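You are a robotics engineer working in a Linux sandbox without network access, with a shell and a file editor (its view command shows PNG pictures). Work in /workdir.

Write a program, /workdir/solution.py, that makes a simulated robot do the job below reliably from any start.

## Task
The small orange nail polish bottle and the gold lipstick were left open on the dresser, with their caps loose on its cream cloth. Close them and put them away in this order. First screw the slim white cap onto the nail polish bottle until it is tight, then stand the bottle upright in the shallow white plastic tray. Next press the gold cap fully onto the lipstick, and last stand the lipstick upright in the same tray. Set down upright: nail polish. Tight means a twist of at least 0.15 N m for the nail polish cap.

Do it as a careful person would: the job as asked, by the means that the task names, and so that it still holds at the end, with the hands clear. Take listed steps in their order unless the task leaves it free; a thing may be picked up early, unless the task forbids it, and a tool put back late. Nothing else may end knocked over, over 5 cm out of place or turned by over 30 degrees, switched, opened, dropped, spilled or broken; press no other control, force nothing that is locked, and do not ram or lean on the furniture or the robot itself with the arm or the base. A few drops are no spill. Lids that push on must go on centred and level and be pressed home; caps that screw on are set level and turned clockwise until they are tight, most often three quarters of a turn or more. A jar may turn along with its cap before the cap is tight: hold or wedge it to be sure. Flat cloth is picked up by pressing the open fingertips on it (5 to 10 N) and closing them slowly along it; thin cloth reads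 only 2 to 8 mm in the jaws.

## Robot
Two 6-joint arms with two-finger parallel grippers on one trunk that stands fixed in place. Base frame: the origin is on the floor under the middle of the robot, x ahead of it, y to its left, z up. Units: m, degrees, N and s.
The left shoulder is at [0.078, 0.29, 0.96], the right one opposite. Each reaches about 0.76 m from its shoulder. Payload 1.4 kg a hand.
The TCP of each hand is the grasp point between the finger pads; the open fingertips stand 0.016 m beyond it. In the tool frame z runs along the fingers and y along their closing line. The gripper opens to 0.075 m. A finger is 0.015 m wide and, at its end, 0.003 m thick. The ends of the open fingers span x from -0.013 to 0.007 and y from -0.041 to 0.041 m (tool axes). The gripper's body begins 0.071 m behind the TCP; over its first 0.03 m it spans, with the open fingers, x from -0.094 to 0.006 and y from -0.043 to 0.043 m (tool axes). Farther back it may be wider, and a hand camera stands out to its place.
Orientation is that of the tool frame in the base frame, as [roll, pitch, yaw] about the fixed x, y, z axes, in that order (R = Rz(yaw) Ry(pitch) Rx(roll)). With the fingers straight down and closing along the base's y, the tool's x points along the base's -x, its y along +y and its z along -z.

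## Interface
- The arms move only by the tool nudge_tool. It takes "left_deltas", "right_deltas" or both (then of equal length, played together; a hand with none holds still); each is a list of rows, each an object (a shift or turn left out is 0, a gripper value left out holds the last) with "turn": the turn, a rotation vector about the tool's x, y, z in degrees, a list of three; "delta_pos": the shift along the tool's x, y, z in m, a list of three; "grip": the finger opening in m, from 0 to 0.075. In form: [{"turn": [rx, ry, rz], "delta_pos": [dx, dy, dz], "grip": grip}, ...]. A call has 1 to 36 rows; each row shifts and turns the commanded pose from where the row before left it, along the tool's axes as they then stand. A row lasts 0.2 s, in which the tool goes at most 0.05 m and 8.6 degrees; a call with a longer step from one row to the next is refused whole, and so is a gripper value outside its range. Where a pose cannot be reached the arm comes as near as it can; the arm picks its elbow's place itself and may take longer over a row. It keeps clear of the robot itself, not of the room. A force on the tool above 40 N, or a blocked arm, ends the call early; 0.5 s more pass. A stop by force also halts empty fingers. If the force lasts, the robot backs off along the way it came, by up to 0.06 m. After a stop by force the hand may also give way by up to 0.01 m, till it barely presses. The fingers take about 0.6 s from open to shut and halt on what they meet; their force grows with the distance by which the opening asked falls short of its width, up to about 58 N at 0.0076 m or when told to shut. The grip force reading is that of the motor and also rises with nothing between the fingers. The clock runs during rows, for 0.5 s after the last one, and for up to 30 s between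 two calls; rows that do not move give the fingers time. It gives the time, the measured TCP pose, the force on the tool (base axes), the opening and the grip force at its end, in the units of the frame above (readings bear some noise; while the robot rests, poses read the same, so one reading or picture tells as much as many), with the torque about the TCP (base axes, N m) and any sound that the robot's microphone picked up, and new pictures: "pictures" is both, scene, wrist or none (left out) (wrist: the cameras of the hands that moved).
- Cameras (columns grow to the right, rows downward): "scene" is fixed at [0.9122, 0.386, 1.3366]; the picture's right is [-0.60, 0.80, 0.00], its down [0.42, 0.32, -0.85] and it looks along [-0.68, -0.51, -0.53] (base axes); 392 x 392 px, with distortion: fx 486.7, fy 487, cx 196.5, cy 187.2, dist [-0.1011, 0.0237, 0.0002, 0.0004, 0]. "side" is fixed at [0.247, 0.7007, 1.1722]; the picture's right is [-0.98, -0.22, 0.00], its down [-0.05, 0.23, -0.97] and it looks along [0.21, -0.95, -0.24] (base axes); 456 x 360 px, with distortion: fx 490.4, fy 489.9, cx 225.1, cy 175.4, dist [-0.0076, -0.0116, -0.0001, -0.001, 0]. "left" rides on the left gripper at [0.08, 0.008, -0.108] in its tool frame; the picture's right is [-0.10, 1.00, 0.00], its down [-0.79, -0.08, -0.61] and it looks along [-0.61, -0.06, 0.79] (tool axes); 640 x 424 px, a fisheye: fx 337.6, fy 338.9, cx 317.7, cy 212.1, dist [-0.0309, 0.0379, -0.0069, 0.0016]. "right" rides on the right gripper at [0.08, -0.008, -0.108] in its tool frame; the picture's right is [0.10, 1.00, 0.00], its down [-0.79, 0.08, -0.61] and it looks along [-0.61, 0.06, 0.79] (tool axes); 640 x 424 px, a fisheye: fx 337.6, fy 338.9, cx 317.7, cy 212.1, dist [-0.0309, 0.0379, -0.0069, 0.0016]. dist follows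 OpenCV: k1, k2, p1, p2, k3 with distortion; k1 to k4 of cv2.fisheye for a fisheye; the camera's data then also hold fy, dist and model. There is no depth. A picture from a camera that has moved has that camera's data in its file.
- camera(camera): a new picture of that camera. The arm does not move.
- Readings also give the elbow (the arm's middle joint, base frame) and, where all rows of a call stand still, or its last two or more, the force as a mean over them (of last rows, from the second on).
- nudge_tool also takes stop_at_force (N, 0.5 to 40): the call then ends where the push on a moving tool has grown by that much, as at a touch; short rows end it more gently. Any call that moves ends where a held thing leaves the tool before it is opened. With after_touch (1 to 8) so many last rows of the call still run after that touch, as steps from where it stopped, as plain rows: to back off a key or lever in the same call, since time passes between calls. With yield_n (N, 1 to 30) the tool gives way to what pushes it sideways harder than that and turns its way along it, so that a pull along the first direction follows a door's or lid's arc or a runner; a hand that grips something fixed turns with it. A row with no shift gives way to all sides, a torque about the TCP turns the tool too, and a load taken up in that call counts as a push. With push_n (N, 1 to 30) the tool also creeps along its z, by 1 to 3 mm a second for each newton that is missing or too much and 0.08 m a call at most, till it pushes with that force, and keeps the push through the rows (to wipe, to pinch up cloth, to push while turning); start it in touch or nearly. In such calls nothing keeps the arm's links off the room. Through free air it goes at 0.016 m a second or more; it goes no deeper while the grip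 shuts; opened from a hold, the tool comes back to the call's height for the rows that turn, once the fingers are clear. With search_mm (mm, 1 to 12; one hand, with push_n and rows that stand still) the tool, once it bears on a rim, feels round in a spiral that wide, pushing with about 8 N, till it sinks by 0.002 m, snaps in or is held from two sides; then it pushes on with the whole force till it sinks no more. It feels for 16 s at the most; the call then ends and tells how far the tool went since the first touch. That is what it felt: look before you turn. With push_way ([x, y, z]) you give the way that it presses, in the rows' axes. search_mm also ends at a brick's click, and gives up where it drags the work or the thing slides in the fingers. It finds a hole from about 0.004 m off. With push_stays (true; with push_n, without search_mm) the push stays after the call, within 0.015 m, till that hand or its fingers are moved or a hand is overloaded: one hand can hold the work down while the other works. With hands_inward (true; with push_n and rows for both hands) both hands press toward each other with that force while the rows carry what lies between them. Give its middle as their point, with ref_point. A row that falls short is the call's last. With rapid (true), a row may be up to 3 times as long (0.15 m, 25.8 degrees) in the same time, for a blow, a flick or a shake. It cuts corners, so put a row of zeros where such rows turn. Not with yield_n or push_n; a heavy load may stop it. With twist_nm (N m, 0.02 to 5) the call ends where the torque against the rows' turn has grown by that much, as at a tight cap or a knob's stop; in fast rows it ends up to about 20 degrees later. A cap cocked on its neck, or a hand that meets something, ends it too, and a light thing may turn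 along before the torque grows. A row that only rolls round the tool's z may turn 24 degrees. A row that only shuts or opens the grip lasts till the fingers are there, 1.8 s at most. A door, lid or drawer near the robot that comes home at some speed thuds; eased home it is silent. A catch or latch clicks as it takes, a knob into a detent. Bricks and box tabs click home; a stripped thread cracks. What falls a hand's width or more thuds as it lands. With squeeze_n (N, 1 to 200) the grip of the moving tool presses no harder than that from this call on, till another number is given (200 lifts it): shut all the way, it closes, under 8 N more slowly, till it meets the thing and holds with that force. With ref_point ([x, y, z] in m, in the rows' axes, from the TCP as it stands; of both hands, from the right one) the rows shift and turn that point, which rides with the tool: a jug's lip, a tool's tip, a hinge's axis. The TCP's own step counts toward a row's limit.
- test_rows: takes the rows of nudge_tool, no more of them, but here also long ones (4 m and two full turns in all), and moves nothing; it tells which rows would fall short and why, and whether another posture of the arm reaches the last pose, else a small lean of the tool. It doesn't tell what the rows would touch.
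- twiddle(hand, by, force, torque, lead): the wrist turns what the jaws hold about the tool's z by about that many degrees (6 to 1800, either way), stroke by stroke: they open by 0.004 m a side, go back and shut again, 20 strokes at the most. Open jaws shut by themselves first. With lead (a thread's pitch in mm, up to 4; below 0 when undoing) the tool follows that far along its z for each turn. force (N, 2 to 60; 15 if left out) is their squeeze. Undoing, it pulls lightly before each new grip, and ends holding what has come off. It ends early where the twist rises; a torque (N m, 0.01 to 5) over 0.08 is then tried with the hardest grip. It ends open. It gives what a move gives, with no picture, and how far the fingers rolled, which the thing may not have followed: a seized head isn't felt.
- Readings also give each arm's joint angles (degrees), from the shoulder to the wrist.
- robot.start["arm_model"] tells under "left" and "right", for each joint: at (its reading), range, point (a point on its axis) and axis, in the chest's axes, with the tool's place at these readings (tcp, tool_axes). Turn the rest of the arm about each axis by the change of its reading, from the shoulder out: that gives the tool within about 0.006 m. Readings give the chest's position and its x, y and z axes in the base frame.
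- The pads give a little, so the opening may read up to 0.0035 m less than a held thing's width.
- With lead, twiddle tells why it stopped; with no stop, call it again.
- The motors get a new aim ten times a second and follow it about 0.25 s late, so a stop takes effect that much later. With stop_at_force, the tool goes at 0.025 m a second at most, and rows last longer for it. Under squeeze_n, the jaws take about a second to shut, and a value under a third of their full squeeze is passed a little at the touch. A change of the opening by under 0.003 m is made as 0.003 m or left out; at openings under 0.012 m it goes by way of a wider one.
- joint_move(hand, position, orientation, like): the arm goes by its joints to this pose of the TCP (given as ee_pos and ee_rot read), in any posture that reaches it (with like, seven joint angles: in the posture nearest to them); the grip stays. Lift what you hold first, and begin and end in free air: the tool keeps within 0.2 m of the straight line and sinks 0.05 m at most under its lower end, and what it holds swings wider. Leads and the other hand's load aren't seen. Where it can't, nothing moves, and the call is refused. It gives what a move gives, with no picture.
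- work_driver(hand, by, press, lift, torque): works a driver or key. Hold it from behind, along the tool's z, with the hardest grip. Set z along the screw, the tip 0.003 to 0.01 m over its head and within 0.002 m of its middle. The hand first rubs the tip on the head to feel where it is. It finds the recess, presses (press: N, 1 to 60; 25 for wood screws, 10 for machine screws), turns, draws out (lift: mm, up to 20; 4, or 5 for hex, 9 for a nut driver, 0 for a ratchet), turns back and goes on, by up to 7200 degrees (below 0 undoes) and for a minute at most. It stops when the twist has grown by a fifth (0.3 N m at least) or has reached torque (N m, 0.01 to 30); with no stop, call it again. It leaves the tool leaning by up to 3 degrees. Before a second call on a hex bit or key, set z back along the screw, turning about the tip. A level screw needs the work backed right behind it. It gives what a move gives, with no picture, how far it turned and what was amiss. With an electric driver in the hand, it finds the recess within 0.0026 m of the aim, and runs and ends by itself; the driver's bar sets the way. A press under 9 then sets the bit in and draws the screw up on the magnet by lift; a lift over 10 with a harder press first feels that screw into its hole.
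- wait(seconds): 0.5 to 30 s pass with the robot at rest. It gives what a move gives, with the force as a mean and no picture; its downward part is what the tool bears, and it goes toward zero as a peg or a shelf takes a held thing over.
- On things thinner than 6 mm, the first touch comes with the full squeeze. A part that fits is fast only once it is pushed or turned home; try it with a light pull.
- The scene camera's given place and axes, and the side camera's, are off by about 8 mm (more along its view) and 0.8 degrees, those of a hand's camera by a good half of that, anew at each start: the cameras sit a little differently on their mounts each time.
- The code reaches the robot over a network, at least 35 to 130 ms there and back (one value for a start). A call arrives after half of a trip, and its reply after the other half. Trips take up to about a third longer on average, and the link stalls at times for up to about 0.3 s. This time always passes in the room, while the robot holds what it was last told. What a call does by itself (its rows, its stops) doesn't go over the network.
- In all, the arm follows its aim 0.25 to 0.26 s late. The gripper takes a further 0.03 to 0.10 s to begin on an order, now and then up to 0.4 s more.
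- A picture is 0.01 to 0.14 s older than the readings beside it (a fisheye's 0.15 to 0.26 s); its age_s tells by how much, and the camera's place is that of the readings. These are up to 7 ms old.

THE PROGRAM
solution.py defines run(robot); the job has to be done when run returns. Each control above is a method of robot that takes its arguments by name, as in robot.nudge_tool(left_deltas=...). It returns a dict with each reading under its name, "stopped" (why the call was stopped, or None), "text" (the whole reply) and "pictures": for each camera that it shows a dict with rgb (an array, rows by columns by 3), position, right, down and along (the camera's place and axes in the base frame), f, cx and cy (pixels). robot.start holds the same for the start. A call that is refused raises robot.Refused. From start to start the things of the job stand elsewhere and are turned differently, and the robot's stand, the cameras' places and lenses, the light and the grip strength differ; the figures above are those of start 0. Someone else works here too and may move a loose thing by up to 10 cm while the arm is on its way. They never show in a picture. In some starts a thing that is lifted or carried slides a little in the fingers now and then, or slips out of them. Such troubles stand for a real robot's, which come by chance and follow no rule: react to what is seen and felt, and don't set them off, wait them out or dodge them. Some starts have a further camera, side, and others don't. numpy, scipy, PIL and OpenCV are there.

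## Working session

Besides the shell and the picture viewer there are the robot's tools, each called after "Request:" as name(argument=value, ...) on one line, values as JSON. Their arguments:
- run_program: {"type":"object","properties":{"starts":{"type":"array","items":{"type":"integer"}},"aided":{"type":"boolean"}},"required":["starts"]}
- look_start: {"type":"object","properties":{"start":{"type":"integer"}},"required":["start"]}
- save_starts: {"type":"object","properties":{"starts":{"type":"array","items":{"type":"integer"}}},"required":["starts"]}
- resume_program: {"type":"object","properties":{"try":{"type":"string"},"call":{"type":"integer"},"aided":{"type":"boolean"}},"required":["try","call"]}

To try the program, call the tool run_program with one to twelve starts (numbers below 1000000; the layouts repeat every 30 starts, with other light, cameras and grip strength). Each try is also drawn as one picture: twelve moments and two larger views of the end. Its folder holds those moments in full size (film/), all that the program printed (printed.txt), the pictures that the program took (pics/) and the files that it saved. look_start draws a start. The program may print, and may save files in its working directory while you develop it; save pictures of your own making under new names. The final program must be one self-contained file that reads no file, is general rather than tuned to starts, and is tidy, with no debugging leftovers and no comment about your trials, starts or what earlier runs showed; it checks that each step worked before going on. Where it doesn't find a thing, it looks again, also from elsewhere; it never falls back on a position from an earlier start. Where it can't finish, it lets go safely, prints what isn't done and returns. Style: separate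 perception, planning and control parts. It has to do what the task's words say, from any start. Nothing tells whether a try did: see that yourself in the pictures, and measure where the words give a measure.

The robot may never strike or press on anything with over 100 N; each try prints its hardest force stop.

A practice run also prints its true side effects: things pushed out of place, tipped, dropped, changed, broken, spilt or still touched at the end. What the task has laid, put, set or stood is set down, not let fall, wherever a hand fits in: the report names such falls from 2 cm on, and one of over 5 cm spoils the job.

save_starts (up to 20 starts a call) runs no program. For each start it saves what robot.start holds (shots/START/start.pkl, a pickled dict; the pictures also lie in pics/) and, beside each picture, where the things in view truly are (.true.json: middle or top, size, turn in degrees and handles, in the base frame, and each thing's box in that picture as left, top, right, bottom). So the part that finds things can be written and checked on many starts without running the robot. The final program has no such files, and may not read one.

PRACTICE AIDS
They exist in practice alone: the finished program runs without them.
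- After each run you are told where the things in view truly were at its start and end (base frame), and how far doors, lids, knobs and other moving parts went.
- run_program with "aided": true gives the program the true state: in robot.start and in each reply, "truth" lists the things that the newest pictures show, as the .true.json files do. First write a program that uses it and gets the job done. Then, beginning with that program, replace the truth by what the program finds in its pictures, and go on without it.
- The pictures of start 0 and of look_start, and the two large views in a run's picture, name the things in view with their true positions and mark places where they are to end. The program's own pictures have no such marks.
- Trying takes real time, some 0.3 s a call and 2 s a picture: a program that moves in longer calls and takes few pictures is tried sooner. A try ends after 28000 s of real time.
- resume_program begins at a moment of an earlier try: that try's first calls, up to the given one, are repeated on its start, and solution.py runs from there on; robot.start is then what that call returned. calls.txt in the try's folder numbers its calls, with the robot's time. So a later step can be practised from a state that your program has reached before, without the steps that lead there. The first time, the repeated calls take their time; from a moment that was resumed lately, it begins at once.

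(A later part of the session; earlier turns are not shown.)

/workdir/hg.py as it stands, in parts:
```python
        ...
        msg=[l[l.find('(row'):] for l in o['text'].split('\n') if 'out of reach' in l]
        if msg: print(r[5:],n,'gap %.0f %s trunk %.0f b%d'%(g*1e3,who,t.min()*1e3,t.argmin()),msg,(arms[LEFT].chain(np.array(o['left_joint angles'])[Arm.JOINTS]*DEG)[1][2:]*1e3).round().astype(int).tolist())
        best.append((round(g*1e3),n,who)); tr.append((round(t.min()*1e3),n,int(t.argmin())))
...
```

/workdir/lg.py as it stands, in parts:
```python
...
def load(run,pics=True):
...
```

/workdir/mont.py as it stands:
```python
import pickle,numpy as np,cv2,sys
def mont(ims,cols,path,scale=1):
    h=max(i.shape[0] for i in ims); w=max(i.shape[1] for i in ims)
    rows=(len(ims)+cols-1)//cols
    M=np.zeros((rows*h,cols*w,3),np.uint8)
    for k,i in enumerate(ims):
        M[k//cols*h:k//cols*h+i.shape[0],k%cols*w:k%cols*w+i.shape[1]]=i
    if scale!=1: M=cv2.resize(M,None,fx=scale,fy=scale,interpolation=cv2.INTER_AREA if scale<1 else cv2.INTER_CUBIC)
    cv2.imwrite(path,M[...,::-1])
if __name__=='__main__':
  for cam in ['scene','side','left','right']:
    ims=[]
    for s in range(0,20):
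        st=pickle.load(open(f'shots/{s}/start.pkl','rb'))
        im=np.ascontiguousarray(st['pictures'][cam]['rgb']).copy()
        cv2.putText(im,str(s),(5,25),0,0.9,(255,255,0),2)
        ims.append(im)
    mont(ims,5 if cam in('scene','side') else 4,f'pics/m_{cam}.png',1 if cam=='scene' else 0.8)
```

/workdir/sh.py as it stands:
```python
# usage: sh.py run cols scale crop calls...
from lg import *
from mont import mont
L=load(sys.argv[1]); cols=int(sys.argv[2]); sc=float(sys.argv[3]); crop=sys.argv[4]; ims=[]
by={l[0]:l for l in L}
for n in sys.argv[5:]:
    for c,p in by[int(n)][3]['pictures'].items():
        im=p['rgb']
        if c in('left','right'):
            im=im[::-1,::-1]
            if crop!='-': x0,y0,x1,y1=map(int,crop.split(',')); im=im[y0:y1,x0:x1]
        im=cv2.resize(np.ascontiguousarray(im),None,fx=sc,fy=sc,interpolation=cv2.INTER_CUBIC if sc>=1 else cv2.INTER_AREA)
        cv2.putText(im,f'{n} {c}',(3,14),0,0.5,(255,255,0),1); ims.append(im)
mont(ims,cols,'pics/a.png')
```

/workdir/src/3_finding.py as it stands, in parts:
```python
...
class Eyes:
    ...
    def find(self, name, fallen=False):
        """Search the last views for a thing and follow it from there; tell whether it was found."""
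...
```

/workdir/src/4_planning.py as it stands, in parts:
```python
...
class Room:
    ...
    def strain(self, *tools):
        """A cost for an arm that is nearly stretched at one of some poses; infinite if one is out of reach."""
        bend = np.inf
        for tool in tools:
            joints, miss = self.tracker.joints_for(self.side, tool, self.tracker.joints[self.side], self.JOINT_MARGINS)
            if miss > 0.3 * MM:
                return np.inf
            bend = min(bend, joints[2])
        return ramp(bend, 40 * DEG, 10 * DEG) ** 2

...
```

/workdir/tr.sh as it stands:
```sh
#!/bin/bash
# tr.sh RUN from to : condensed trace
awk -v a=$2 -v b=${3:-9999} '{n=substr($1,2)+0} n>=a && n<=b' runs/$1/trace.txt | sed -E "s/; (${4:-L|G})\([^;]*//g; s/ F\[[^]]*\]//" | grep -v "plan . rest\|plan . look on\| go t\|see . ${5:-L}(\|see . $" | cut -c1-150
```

Request:
run_program(starts=[221,222,223,224,225,226], aided=true)

```text
start 221: the program ran to its end; ended at 362 s after 227 calls; force stops 0; side effects: none; picture: runs/034_start221/film.png
truly, at the start (base frame, m): nail polish middle [0.522, 0.093, 0.824], turned -176.0 degrees; pod tray top [0.393, -0.036, 0.806], turned 48.0 degrees; lipstick middle [0.574, 0.015, 0.835], turned -42.0 degrees; music box winding key middle [0.406, -0.139, 0.842], turned to -0.0 degrees (shut 0.0, open 360.0); music box swan middle [0.48, -0.168, 0.915], turned to 0.1 degrees (shut 0.0, open 360.0); music box middle [0.481, -0.17, 0.835], turned -112.0 degrees; pod tray middle [0.393, -0.036, 0.819], turned 48.0 degrees; nail polish cap middle [0.579, 0.2, 0.818], turned -42.0 degrees; silk flower basket middle [0.604, -0.168, 0.961], turned -42.0 degrees; lipstick cap middle [0.653, 0.133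, 0.824], turned -42.0 degrees
truly, at the end (base frame, m): nail polish middle [0.37, -0.064, 0.828], turned 80.0 degrees; pod tray top [0.393, -0.037, 0.806], turned 48.0 degrees; lipstick middle [0.574, 0.015, 0.835], turned -42.0 degrees; nail polish cap middle [0.37, -0.064, 0.859], turned -63.0 degrees; pod tray middle [0.393, -0.037, 0.819], turned 48.0 degrees; music box winding key middle [0.406, -0.139, 0.842], turned to -0.0 degrees (shut 0.0, open 360.0); music box swan middle [0.48, -0.168, 0.915], turned to 0.1 degrees (shut 0.0, open 360.0); music box middle [0.481, -0.17, 0.835], turned -112.0 degrees; silk flower basket middle [0.604, -0.169, 0.961], turned -42.0 degrees; dresser top right drawer middle [0.544, 0.029, 0.623], slid to 0.0 (shut 0.0, open 0.349); lipstick cap middle [0.653, 0.132, 0.824], turned -42.0 degrees; dresser lamp knob middle [0.708, 0.033, 0.82], turned to 0.0 degrees (shut 0.0, open 90.0); lace runner middle [0.726, 0.104, 0.801], turned -42.0 degrees; dresser lamp middle [0.758, -0.012, 1.031], turned -132.0 degrees
truly, parts that move: music box winding key turns from 0 (shut) to 360 (open) degrees: -0 at the start, -0 to -0 on the way, -0 at the end; music box swan turns from 0 (shut) to 360 (open) degrees: 0.1 at the start, 0.1 to 0.1 on the way, 0.1 at the end; dresser lamp knob turns from 0 (shut) to 90 (open) degrees: 0 at the start, 0 to 0 on the way, 0 at the end; dresser top right drawer slides from 0 (shut) to 349 (open) mm: 0 at the start, 0 to 0 on the way, 0 at the end
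Trying to screw the white cap tight: injected drop
calls 227 cpu 54

start 222: the program ran to its end; ended at 496 s after 209 calls; force stops 0; side effects: nail polish tipped; nail polish was dropped, not set down; nail polish was let fall 7 cm into its place; picture: runs/034_start222/film.png
truly, at the start (base frame, m): nail polish middle [0.475, -0.058, 0.824], turned 153.0 degrees; pod tray top [0.384, -0.169, 0.806], turned 40.0 degrees; lipstick middle [0.571, -0.143, 0.835], turned -50.0 degrees; pod tray middle [0.384, -0.169, 0.819], turned 40.0 degrees; music box winding key middle [0.383, -0.272, 0.842], turned to -0.0 degrees (shut 0.0, open 360.0); music box swan middle [0.452, -0.311, 0.915], turned to 0.1 degrees (shut 0.0, open 360.0); music box middle [0.453, -0.313, 0.835], turned -120.0 degrees; silk flower basket middle [0.575, -0.329, 0.961], turned -50.0 degrees; nail polish cap middle [0.602, 0.039, 0.818], turned -50.0 degrees; lipstick cap middle [0.666, -0.038, 0.824], turned -50.0 degrees
truly, at the end (base frame, m): nail polish middle [0.367, -0.151, 0.819], turned 122.0 degrees; pod tray top [0.384, -0.168, 0.806], turned 40.0 degrees; lipstick middle [0.571, -0.143, 0.835], turned -50.0 degrees; nail polish cap middle [0.338, -0.168, 0.818], turned -50.0 degrees; music box winding key middle [0.383, -0.272, 0.842], turned to -0.0 degrees (shut 0.0, open 360.0); pod tray middle [0.384, -0.168, 0.819], turned 40.0 degrees; music box swan middle [0.452, -0.311, 0.915], turned to 0.1 degrees (shut 0.0, open 360.0); music box middle [0.453, -0.313, 0.835], turned -120.0 degrees; silk flower basket middle [0.575, -0.329, 0.961], turned -50.0 degrees
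truly, parts that move: music box winding key turns from 0 (shut) to 360 (open) degrees: -0 at the start, -0 to -0 on the way, -0 at the end; music box swan turns from 0 (shut) to 360 (open) degrees: 0.1 at the start, 0.1 to 0.1 on the way, 0.1 at the end; dresser lamp knob turns from 0 (shut) to 90 (open) degrees: 0 at the start, 0 to 0 on the way, 0 at the end; dresser top right drawer slides from 0 (shut) to 349 (open) mm: 0 at the start, 0 to 0 on the way, 0 at the end; dresser top left drawer slides from 0 (shut) to 349 (open) mm: 0 at the start, 0 to 0 on the way, 0 at the end
Trying to screw the white cap tight: injected drop
Trying to screw the white cap tight: the left arm is held back
Trying to screw the white cap tight: the left arm is held back
Trying to screw the white cap tight: the left arm is held back
Trying to screw the white cap tight: the left arm is held back
Trying to get clear: the right arm is held back
Trying to screw the white cap tight: the left arm is held back
Trying to screw the white cap tight: the left arm is held back
Trying to screw the white cap tight: the left arm is held back
Not done: screw the white cap tight; stand the nail polish in the tray; set the gold cap on the lipstick; press the gold cap home; stand the lipstick in the tray.
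calls 209 cpu 148

start 223: the program ran to its end; ended at 408 s after 256 calls; force stops 0; side effects: nail polish was dropped, not set down; nail polish was let fall 5 cm into its place; picture: runs/034_start223/film.png
truly, at the start (base frame, m): nail polish middle [0.459, -0.013, 0.824], turned -129.0 degrees; pod tray top [0.398, -0.118, 0.806], turned 45.0 degrees; lipstick middle [0.582, -0.077, 0.835], turned -45.0 degrees; music box winding key middle [0.406, -0.222, 0.842], turned to -0.0 degrees (shut 0.0, open 360.0); music box swan middle [0.478, -0.255, 0.915], turned to 0.1 degrees (shut 0.0, open 360.0); pod tray middle [0.398, -0.118, 0.819], turned 45.0 degrees; music box middle [0.479, -0.256, 0.835], turned -115.0 degrees; silk flower basket middle [0.602, -0.262, 0.961], turned -45.0 degrees; nail polish cap middle [0.597, 0.107, 0.818], turned -45.0 degrees
truly, at the end (base frame, m): nail polish middle [0.374, -0.149, 0.828], turned -164.0 degrees; pod tray top [0.399, -0.12, 0.806], turned 44.0 degrees; lipstick middle [0.582, -0.077, 0.835], turned -45.0 degrees; nail polish cap middle [0.374, -0.149, 0.859], turned -3.0 degrees; pod tray middle [0.399, -0.12, 0.819], turned 44.0 degrees; music box winding key middle [0.406, -0.222, 0.842], turned to 0.0 degrees (shut 0.0, open 360.0); music box swan middle [0.478, -0.255, 0.915], turned to 0.1 degrees (shut 0.0, open 360.0); music box middle [0.479, -0.257, 0.835], turned -115.0 degrees; silk flower basket middle [0.602, -0.262, 0.961], turned -45.0 degrees; dresser top right drawer middle [0.553, -0.061, 0.623], slid to 0.0 (shut 0.0, open 0.349); lipstick cap middle [0.668, 0.036, 0.824], turned -45.0 degrees; dresser lamp knob middle [0.717, -0.067, 0.82], turned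 to 0.0 degrees (shut 0.0, open 90.0); lace runner middle [0.738, 0.004, 0.801], turned -45.0 degrees; dresser lamp middle [0.765, -0.115, 1.031], turned -135.0 degrees
truly, parts that move: music box winding key turns from 0 (shut) to 360 (open) degrees: -0 at the start, -0 to -0 on the way, 0 at the end; music box swan turns from 0 (shut) to 360 (open) degrees: 0.1 at the start, 0.1 to 0.1 on the way, 0.1 at the end; dresser lamp knob turns from 0 (shut) to 90 (open) degrees: 0 at the start, 0 to 0 on the way, 0 at the end; dresser top right drawer slides from 0 (shut) to 349 (open) mm: 0 at the start, 0 to 0 on the way, 0 at the end; dresser top left drawer slides from 0 (shut) to 349 (open) mm: 0 at the start, 0 to 0 on the way, 0 at the end
Trying to screw the white cap tight: injected drop
Trying to screw the white cap tight: the nail polish bottle is not where it was
calls 256 cpu 52

start 224: the program ran to its end; ended at 301 s after 195 calls; force stops 0; side effects: none; picture: runs/034_start224/film.png
truly, at the start (base frame, m): nail polish middle [0.54, -0.01, 0.824], turned 135.0 degrees; pod tray top [0.412, -0.126, 0.806], turned 44.0 degrees; lipstick middle [0.597, -0.089, 0.835], turned -46.0 degrees; music box winding key middle [0.418, -0.23, 0.842], turned to -0.0 degrees (shut 0.0, open 360.0); music box swan middle [0.489, -0.264, 0.915], turned to 0.1 degrees (shut 0.0, open 360.0); pod tray middle [0.412, -0.126, 0.819], turned 44.0 degrees; music box middle [0.49, -0.266, 0.835], turned -116.0 degrees; silk flower basket middle [0.613, -0.274, 0.961], turned -46.0 degrees; nail polish cap middle [0.616, 0.095, 0.818], turned -46.0 degrees
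truly, at the end (base frame, m): nail polish middle [0.391, -0.156, 0.828], turned 147.0 degrees; pod tray top [0.412, -0.126, 0.806], turned 44.0 degrees; lipstick middle [0.597, -0.089, 0.835], turned -46.0 degrees; nail polish cap middle [0.391, -0.156, 0.859], turned 46.0 degrees; music box winding key middle [0.418, -0.23, 0.842], turned to -0.0 degrees (shut 0.0, open 360.0); pod tray middle [0.412, -0.126, 0.819], turned 44.0 degrees; music box swan middle [0.489, -0.264, 0.915], turned to 0.1 degrees (shut 0.0, open 360.0); music box middle [0.49, -0.266, 0.835], turned -116.0 degrees; silk flower basket middle [0.613, -0.274, 0.961], turned -46.0 degrees; dresser top right drawer middle [0.568, -0.072, 0.623], slid to 0.0 (shut 0.0, open 0.349); lipstick cap middle [0.685, 0.022, 0.824], turned -46.0 degrees; dresser lamp knob middle [0.732, -0.081, 0.82], turned to 0.0 degrees (shut 0.0, open 90.0); lace runner middle [0.755, -0.011, 0.801], turned -46.0 degrees; dresser lamp middle [0.779, -0.13, 1.031], turned -136.0 degrees
truly, parts that move: music box winding key turns from 0 (shut) to 360 (open) degrees: -0 at the start, -0 to -0 on the way, -0 at the end; music box swan turns from 0 (shut) to 360 (open) degrees: 0.1 at the start, 0.1 to 0.1 on the way, 0.1 at the end; dresser lamp knob turns from 0 (shut) to 90 (open) degrees: 0 at the start, 0 to 0 on the way, 0 at the end; dresser top right drawer slides from 0 (shut) to 349 (open) mm: 0 at the start, 0 to 0 on the way, 0 at the end; dresser top left drawer slides from 0 (shut) to 349 (open) mm: 0 at the start, 0 to 0 on the way, 0 at the end
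Trying to stand the nail polish in the tray: the right arm is held back
calls 195 cpu 26

start 225: the program ran to its end; ended at 297 s after 215 calls; force stops 0; side effects: none; picture: runs/034_start225/film.png
truly, at the start (base frame, m): nail polish middle [0.483, 0.072, 0.824], turned 8.0 degrees; pod tray top [0.423, -0.043, 0.806], turned 47.0 degrees; lipstick middle [0.605, 0.007, 0.835], turned -43.0 degrees; music box winding key middle [0.434, -0.146, 0.842], turned to -0.0 degrees (shut 0.0, open 360.0); pod tray middle [0.423, -0.043, 0.819], turned 47.0 degrees; music box swan middle [0.508, -0.175, 0.915], turned to 0.1 degrees (shut 0.0, open 360.0); music box middle [0.509, -0.177, 0.835], turned -113.0 degrees; nail polish cap middle [0.612, 0.191, 0.818], turned -43.0 degrees; silk flower basket middle [0.632, -0.177, 0.961], turned -43.0 degrees
truly, at the end (base frame, m): nail polish middle [0.4, -0.07, 0.828], turned 22.0 degrees; pod tray top [0.423, -0.043, 0.806], turned 47.0 degrees; lipstick middle [0.605, 0.007, 0.835], turned -43.0 degrees; nail polish cap middle [0.4, -0.07, 0.859], turned 43.0 degrees; pod tray middle [0.423, -0.043, 0.819], turned 47.0 degrees; music box winding key middle [0.434, -0.146, 0.842], turned to -0.0 degrees (shut 0.0, open 360.0); music box swan middle [0.508, -0.175, 0.915], turned to 0.1 degrees (shut 0.0, open 360.0); music box middle [0.509, -0.177, 0.835], turned -113.0 degrees; silk flower basket middle [0.632, -0.177, 0.961], turned -43.0 degrees; dresser top right drawer middle [0.574, 0.021, 0.623], slid to 0.0 (shut 0.0, open 0.349); lipstick cap middle [0.685, 0.123, 0.824], turned -43.0 degrees; dresser lamp knob middle [0.739, 0.023, 0.82], turned to 0.0 degrees (shut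 0.0, open 90.0); lace runner middle [0.757, 0.094, 0.801], turned -43.0 degrees; dresser lamp middle [0.788, -0.023, 1.031], turned -133.0 degrees
truly, parts that move: music box winding key turns from 0 (shut) to 360 (open) degrees: -0 at the start, -0 to -0 on the way, -0 at the end; music box swan turns from 0 (shut) to 360 (open) degrees: 0.1 at the start, 0.1 to 0.1 on the way, 0.1 at the end; dresser lamp knob turns from 0 (shut) to 90 (open) degrees: 0 at the start, 0 to 0 on the way, 0 at the end; dresser top right drawer slides from 0 (shut) to 349 (open) mm: 0 at the start, 0 to 0 on the way, 0 at the end; dresser top left drawer slides from 0 (shut) to 349 (open) mm: 0 at the start, 0 to 0 on the way, 0 at the end
Trying to stand the nail polish in the tray: the right arm is held back
calls 215 cpu 28

start 226: the program ran to its end; ended at 322 s after 213 calls; force stops 0; side effects: none; picture: runs/034_start226/film.png
truly, at the start (base frame, m): nail polish middle [0.467, 0.05, 0.824], turned 105.0 degrees; pod tray top [0.362, -0.075, 0.806], turned -145.0 degrees; lipstick middle [0.568, -0.029, 0.835], turned -50.0 degrees; music box winding key middle [0.381, -0.16, 0.842], turned to -0.0 degrees (shut 0.0, open 360.0); music box swan middle [0.451, -0.199, 0.915], turned to 0.1 degrees (shut 0.0, open 360.0); pod tray middle [0.362, -0.075, 0.819], turned -145.0 degrees; music box middle [0.452, -0.2, 0.835], turned -120.0 degrees; nail polish cap middle [0.597, 0.153, 0.818], turned -50.0 degrees; silk flower basket middle [0.574, -0.215, 0.961], turned -50.0 degrees; lipstick cap middle [0.662, 0.077, 0.824], turned -50.0 degrees
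truly, at the end (base frame, m): nail polish middle [0.336, -0.096, 0.828], turned 133.0 degrees; pod tray top [0.362, -0.075, 0.806], turned -145.0 degrees; lipstick middle [0.568, -0.029, 0.835], turned -50.0 degrees; nail polish cap middle [0.336, -0.096, 0.859], turned 53.0 degrees; pod tray middle [0.362, -0.075, 0.819], turned -145.0 degrees; music box winding key middle [0.381, -0.16, 0.842], turned to 0.0 degrees (shut 0.0, open 360.0); music box swan middle [0.451, -0.199, 0.915], turned to 0.1 degrees (shut 0.0, open 360.0); music box middle [0.452, -0.2, 0.835], turned -120.0 degrees; silk flower basket middle [0.574, -0.215, 0.961], turned -50.0 degrees; dresser top right drawer middle [0.54, -0.011, 0.623], slid to 0.0 (shut 0.0, open 0.349); lipstick cap middle [0.662, 0.077, 0.824], turned -50.0 degrees; dresser lamp knob middle [0.704, -0.029, 0.82], turned to 0.0 degrees (shut 0.0, open 90.0); lace runner middle [0.73, 0.039, 0.801], turned -50.0 degrees
truly, parts that move: music box winding key turns from 0 (shut) to 360 (open) degrees: -0 at the start, -0 to -0 on the way, 0 at the end; music box swan turns from 0 (shut) to 360 (open) degrees: 0.1 at the start, 0.1 to 0.1 on the way, 0.1 at the end; dresser lamp knob turns from 0 (shut) to 90 (open) degrees: 0 at the start, 0 to 0 on the way, 0 at the end; dresser top right drawer slides from 0 (shut) to 349 (open) mm: 0 at the start, 0 to 0 on the way, 0 at the end
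Trying to screw the white cap tight: injected drop
calls 213 cpu 36
```

```bash
cd /workdir && export OMP_NUM_THREADS=1 && grep -h INJECT runs/034_start22[23]/trace.txt; cat > rc.py <<'EOF'
# robot complaints
from lg import *
for r in sorted(glob.glob('runs/'+sys.argv[1]+'*')):
    seen=0
    for n,name,kw,o in load(os.path.basename(r),False)[1:]:
        msg=[l[l.find('(row'):][:150] for l in o['text'].split('\n') if 'out of reach' in l]
        if msg and seen<2: seen+=1; print(r[5:],n,msg,o['left_joint angles'],o['right_joint angles'])
EOF
python3 rc.py 034; ./tr.sh 034_start222 70 104 | head -24; ./tr.sh 034_start223 70 999 | grep -v "twist\|see . \|settle" | head -70
```

```text
[61] INJECTED DROP ('nail polish bottle', 'left', 0, 0.75, 0, 0)
[71] INJECTED DROP ('nail polish bottle', 'left', 0, 0.9, 0, 20)
034_start222 83 ['(row 18: the arm would meet the other arm; short by 0.021 m and 6.0 degrees)'] [60.9, 18.7, 0.0, 93.1, 49.3, 93.0, -41.6] [28.9, -20.4, 0.0, 114.6, 69.4, 89.8, 2.7]
034_start222 103 ['(row 17: the arm would meet the other arm; short by 0.004 m and 1.0 degrees)'] [60.8, 19.5, 0.0, 92.7, 49.6, 93.3, -40.7] [28.7, -20.3, 0.0, 114.8, 69.3, 89.7, 3.0]
034_start224 179 ['(row 3: joint 4 at its end (1 is at the shoulder); short by 0.001 m and 5.0 degrees)'] [50.1, 11.2, 0.0, 101.8, 38.1, 90.8, -0.2] [31.2, 45.8, 0.0, 56.0, 85.4, 89.0, 9.0]
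034_start225 198 ['(row 6: joint 4 at its end (1 is at the shoulder); short by 0.006 m and 3.0 degrees)'] [43.9, -0.9, 0.0, 113.1, 35.3, 89.1, 2.2] [41.9, 47.0, 0.0, 51.1, 86.9, 107.1, 23.2]
[74]    tray 1 0.70 [ 373. -168.  796.] ([0.384, -0.168, 0.819], 74)
[74]    search B 3 0.98 [ 358. -150.  812.] az-150 tilt90 true [[0.367, -0.151, 0.819], 93, 74]
[74]    see r B(1.07) 360 -150 810/93 d-7,1,-9/93; W(0.88) 330 -167 809/93 d-8,1,-9/93
[76]    see r B(1.01) 357 -150 813/94 d-10,1,-6/93; W(1.04) 327 -167 811/94 d-11,1,-7/93
[78]    see r B(0.99) 357 -151 815/93 d-10,0,-4/93; W(1.05) 327 -168 813/93 d-11,-0,-5/93
[80]    see r B(1.03) 356 -151 815/93 d-11,0,-4/93; W(0.98) 326 -168 813/93 d-12,-0,-5/93
[80]    tray 1 0.63 [ 371. -169.  798.] ([0.384, -0.168, 0.819], 80)
[80] == stand_up cpu 23
[80]    plan r take the fallen nail polish bottle (363 -153 826 az30 p16) crowd 0.45 [ 3.9 10.3  0.3  1.2  1.6  8.6]
[80]    plan l take the fallen nail polish bottle (360 -151 826 az-150 p12) crowd 0.88 [ 7.5 12.5  0.1  1.2  2.7  4.9]
[80]    plan r take the fallen white cap (328 -171 822 az30 p20) crowd 0.77 [ 5.4 10.3  0.1  1.2  2.4  7.2]
[80]    plan l take the fallen white cap (325 -171 825 az-150 p12) crowd 1.00 [ 8.9 14.5  0.   1.4  3.   3.4]
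[82] l grip t147.9 (224 205 1006 az-30 p16)  w0.0271
[82]    route 1 [ 3.5 12.5 16.9  3.8  2.2 10.3  4.6  6.4 -1.4] ['B', 'L', 'G', 'W', 'tray', 'dres']
[83] == get_clear cpu 33
[84] == get_clear cpu 33
[86] == screw cpu 34
[88] r grip t161.9 (241 -241 999 az18 p15)  w0.0746
[94]    tray 1 0.62 [ 371. -169.  798.] ([0.384, -0.168, 0.819], 94)
[94]    search B 3 1.04 [ 357. -149.  813.] az-150 tilt90 true [[0.367, -0.151, 0.819], 93, 94]
[94]    see r B(1.03) 357 -151 814/92 d-10,0,-5/93; W(1.07) 327 -168 812/92 d-11,-0,-6/93
[96]    see r B(1.02) 356 -150 815/93 d-11,1,-4/93; W(1.07) 326 -168 813/93 d-12,0,-5/93
[98]    see r B(0.97) 356 -151 816/92 d-11,-0,-3/93; W(0.94) 326 -168 814/92 d-12,-0,-4/93
[100]    see r B(1.03) 356 -151 816/92 d-11,-0,-3/93; W(0.90) 326 -168 814/93 d-12,-0,-4/93
[71] INJECTED DROP ('nail polish bottle', 'left', 0, 0.9, 0, 20)
[71] == get_clear cpu 17
[71]    route 2 [16.9 23.6  6.1 22.6  3.   7.7 -0.2] ['L', 'G', 'tray', 'dres']
[72] == get_clear cpu 17
[73] l grip t129.3 (356 -119 879 az-44 p67)  w0.0
[74] l grip t130.3 (355 -118 878 az-44 p67)  w0.012
[76] == screw cpu 18
[78] r grip t139.4 (223 -207 1002 az30 p16)  w0.075
[84]    tray 1 0.82 [ 411. -114.  797.] ([0.399, -0.119, 0.819], 84)
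[84]    search B 3 0.80 [ 413. -117.  812.] az-10 tilt90 true [[0.399, -0.123, 0.819], 93, 84]
[90]    tray 1 0.74 [ 411. -114.  798.] ([0.399, -0.119, 0.819], 90)
[90] == stand_up cpu 26
[90]    plan r take the fallen nail polish bottle (409 -118 821 az19 p0) crowd 0.21 [ 5.3 11.9  0.8  1.   0.6  8.4]
[90]    plan l take the fallen nail polish bottle (408 -118 823 az-6 p30) crowd 0.03 [ 8.2 14.5  0.8  1.   1.   4.8]
[92] r grip t169.7 (396 -126 924 az28 p12)  w0.041
[105] r grip t187.1 (409 -118 821 az19 p0)  w0.0281
[106]    SLID? B right
[107]    plan r bring the nail polish bottle to its place (526 51 830 az-13 p93) crowd 0.00 [5.9 6.8 1.3 1.3 6.3 4.5 5.5]
[107]    route 3 [5.7 6.3 1.2 2.6 0.6 4.3 2.3] ['L', 'G', 'tray', 'dres']
[114] r sink t204.6 (528 55 830 az-14 p94) err [ 1.7  2.7 13.9] w0.0281
[115] r grip t205.6 (527 54 825 az-14 p93)  w0.0501
[120] == get_clear cpu 31
[122] == get_clear cpu 31
[123] == screw cpu 32
[125] l grip t219.8 (223 205 1001 az-30 p15)  w0.075
[131]    search B 3 0.91 [530.  54. 819.] az0 tilt0 true [[0.52, 0.044, 0.824], 0, 131]
[131]    plan l hold the bottle (528 60 812 az-59 p85) crowd 0.06 [ 6.7  6.3  3.7  0.8  6.4 10.5]
[133] l grip t243.3 (482 84 921 az-27 p23)  w0.047
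[144] l grip t258.4 (527 61 811 az-59 p85)  w0.0291
[146]    plan l offer the cap (354 -110 873 az-56 p85) crowd 0.00 [12.1 18.3  1.2  6.7  4.4  4. ]
[147] r grip t263.3 (442 -25 902 az41 p45)  w0.0301
[159] r grip t283.6 (361 -116 920 az34 p1)  w0.0136
[171] r grip t299.4 (361 -117 919 az-56 p1)  w0.0295
[178] r grip t308.7 (360 -116 918 az34 p2)  w0.0141
[186] r grip t320.1 (360 -115 918 az-55 p2)  w0.0302
[193] r grip t329.5 (357 -116 918 az34 p1)  w0.0137
[202] r grip t341.7 (356 -115 918 az-46 p1)  w0.0297
[207] r grip t348.7 (357 -117 918 az34 p1)  w0.0139
[226] r grip t369.3 (357 -117 918 az23 p0)  w0.0295
[228] == stow_bottle cpu 47
[229]    plan r take the white cap (356 -116 911 az28 p0) crowd 0.00 [10.1 16.4  2.7 12.3  2.3  9.2]
[230] r grip t374.9 (359 -117 954 az34 p1)  w0.0336
[230]    route 1 [11.7 17.6  4.5 17.9  2.3 10.2  0.1] ['L', 'G', 'tray', 'dres']
[238] r grip t384.3 (356 -116 911 az28 p1)  w0.0147
[240] l grip t385.6 (352 -110 869 az-57 p85)  w0.051
[244] l grip t388.8 (329 -79 882 az-56 p87)  w0.0749
[244]    plan r bring the nail polish bottle to its place (388 -138 868 az38 p1) crowd 0.00 [ 7.5 14.5  1.3  1.7  1.4  9.4]
[246]    tray 1 0.70 [ 416. -118.  796.] ([0.399, -0.12, 0.819], 246)
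[246]    plan r bring the nail polish bottle to its place (391 -144 868 az37 p1) crowd 0.00 [ 7.6 14.7  1.3  1.7  1.2  9.4  3.1]
[246]    route 2 [ 9.4 15.9  0.4  5.6  1.3  8.9  0.9] ['L', 'G', 'tray', 'dres']
[249]    tray 1 0.67 [ 416. -118.  796.] ([0.399, -0.12, 0.819], 249)
[252] r sink t405.3 (389 -144 860 az38 p1) err [-0.2 -0.4  6.1] w0.0146
[253] r grip t406.3 (389 -144 857 az38 p1)  w0.0365
```

```bash
cd /workdir && ls runs/030_start200; grep -l "left the tool" runs/*/printed.txt; ./tr.sh 034_start223 105 121; for n in 221 226; do grep -E "search B 3|fallen|lay the" runs/034_start$n/trace.txt | cut -c1-160; done; python3 sh.py 034_start223 3 0.7 - 106 109 110 117 118
```

```text
calls.txt
film
film.png
pics
printed.txt
solution.py
runs/013_start0/printed.txt
runs/026_start1/printed.txt
runs/030_start200/printed.txt
runs/031_start217/printed.txt
runs/031_start220/printed.txt
runs/032_start220/printed.txt
[105] r grip t187.1 (409 -118 821 az19 p0)  w0.0281
[106]    SLID? B right
[106]    see r B(0.88) 409 -117 814/93 d17,7,-5/93; W(0.95) 441 -104 812/93 d17,7,-6/93
[107]    plan r bring the nail polish bottle to its place (526 51 830 az-13 p93) crowd 0.00 [5.9 6.8 1.3 1.3 6.3 4.5 5.5]
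[107]    route 3 [5.7 6.3 1.2 2.6 0.6 4.3 2.3] ['L', 'G', 'tray', 'dres']
[109]    see r B(0.23) 530 48 841/1 d16,9,5/1; W(-0.14) 530 49 876/1 d16,10,6/1
[110]    see l B(-); W(-)
[111]    see r B(0.21) 530 48 841/1 d16,9,5/1; W(0.07) 530 49 876/1 d16,10,6/1
[112]    see l B(-); W(-)
[113] r settle t200.6 (526 52 831 az-14 p93) err [ 0.2  0.5 -1.1] w0.0281
[114] r sink t204.6 (528 55 830 az-14 p94) err [ 1.7  2.7 13.9] w0.0281
[115] r grip t205.6 (527 54 825 az-14 p93)  w0.0501
[117]    see r B(0.05) 535 54 819/0 d15,10,-5/0; W(0.10) 535 54 854/0 d15,10,-4/0
[118]    see l B(-); W(-)
[119]    see r B(0.03) 536 53 819/0 d16,9,-5/0; W(0.31) 536 53 853/0 d16,9,-5/0
[120]    see l B(-); W(-)
[120] == get_clear cpu 31
[74]    search B 3 0.94 [488. 110. 810.] az90 tilt90 true [[0.484, 0.108, 0.815], 93, 74]
[80]    plan r take the fallen nail polish bottle (486 107 823 az91 p23) crowd 0.05 [ 4.4  7.7  1.6  0.8  1.7 13.3]
[80]    plan l take the fallen nail polish bottle (488 110 815 az91 p30) crowd 0.23 [ 5.2  6.6  2.4  0.5  5.4 13.8]
[72]    search B 3 1.04 [455.  48. 821.] az0 tilt0 true [[0.464, 0.051, 0.824], 0, 72]
```

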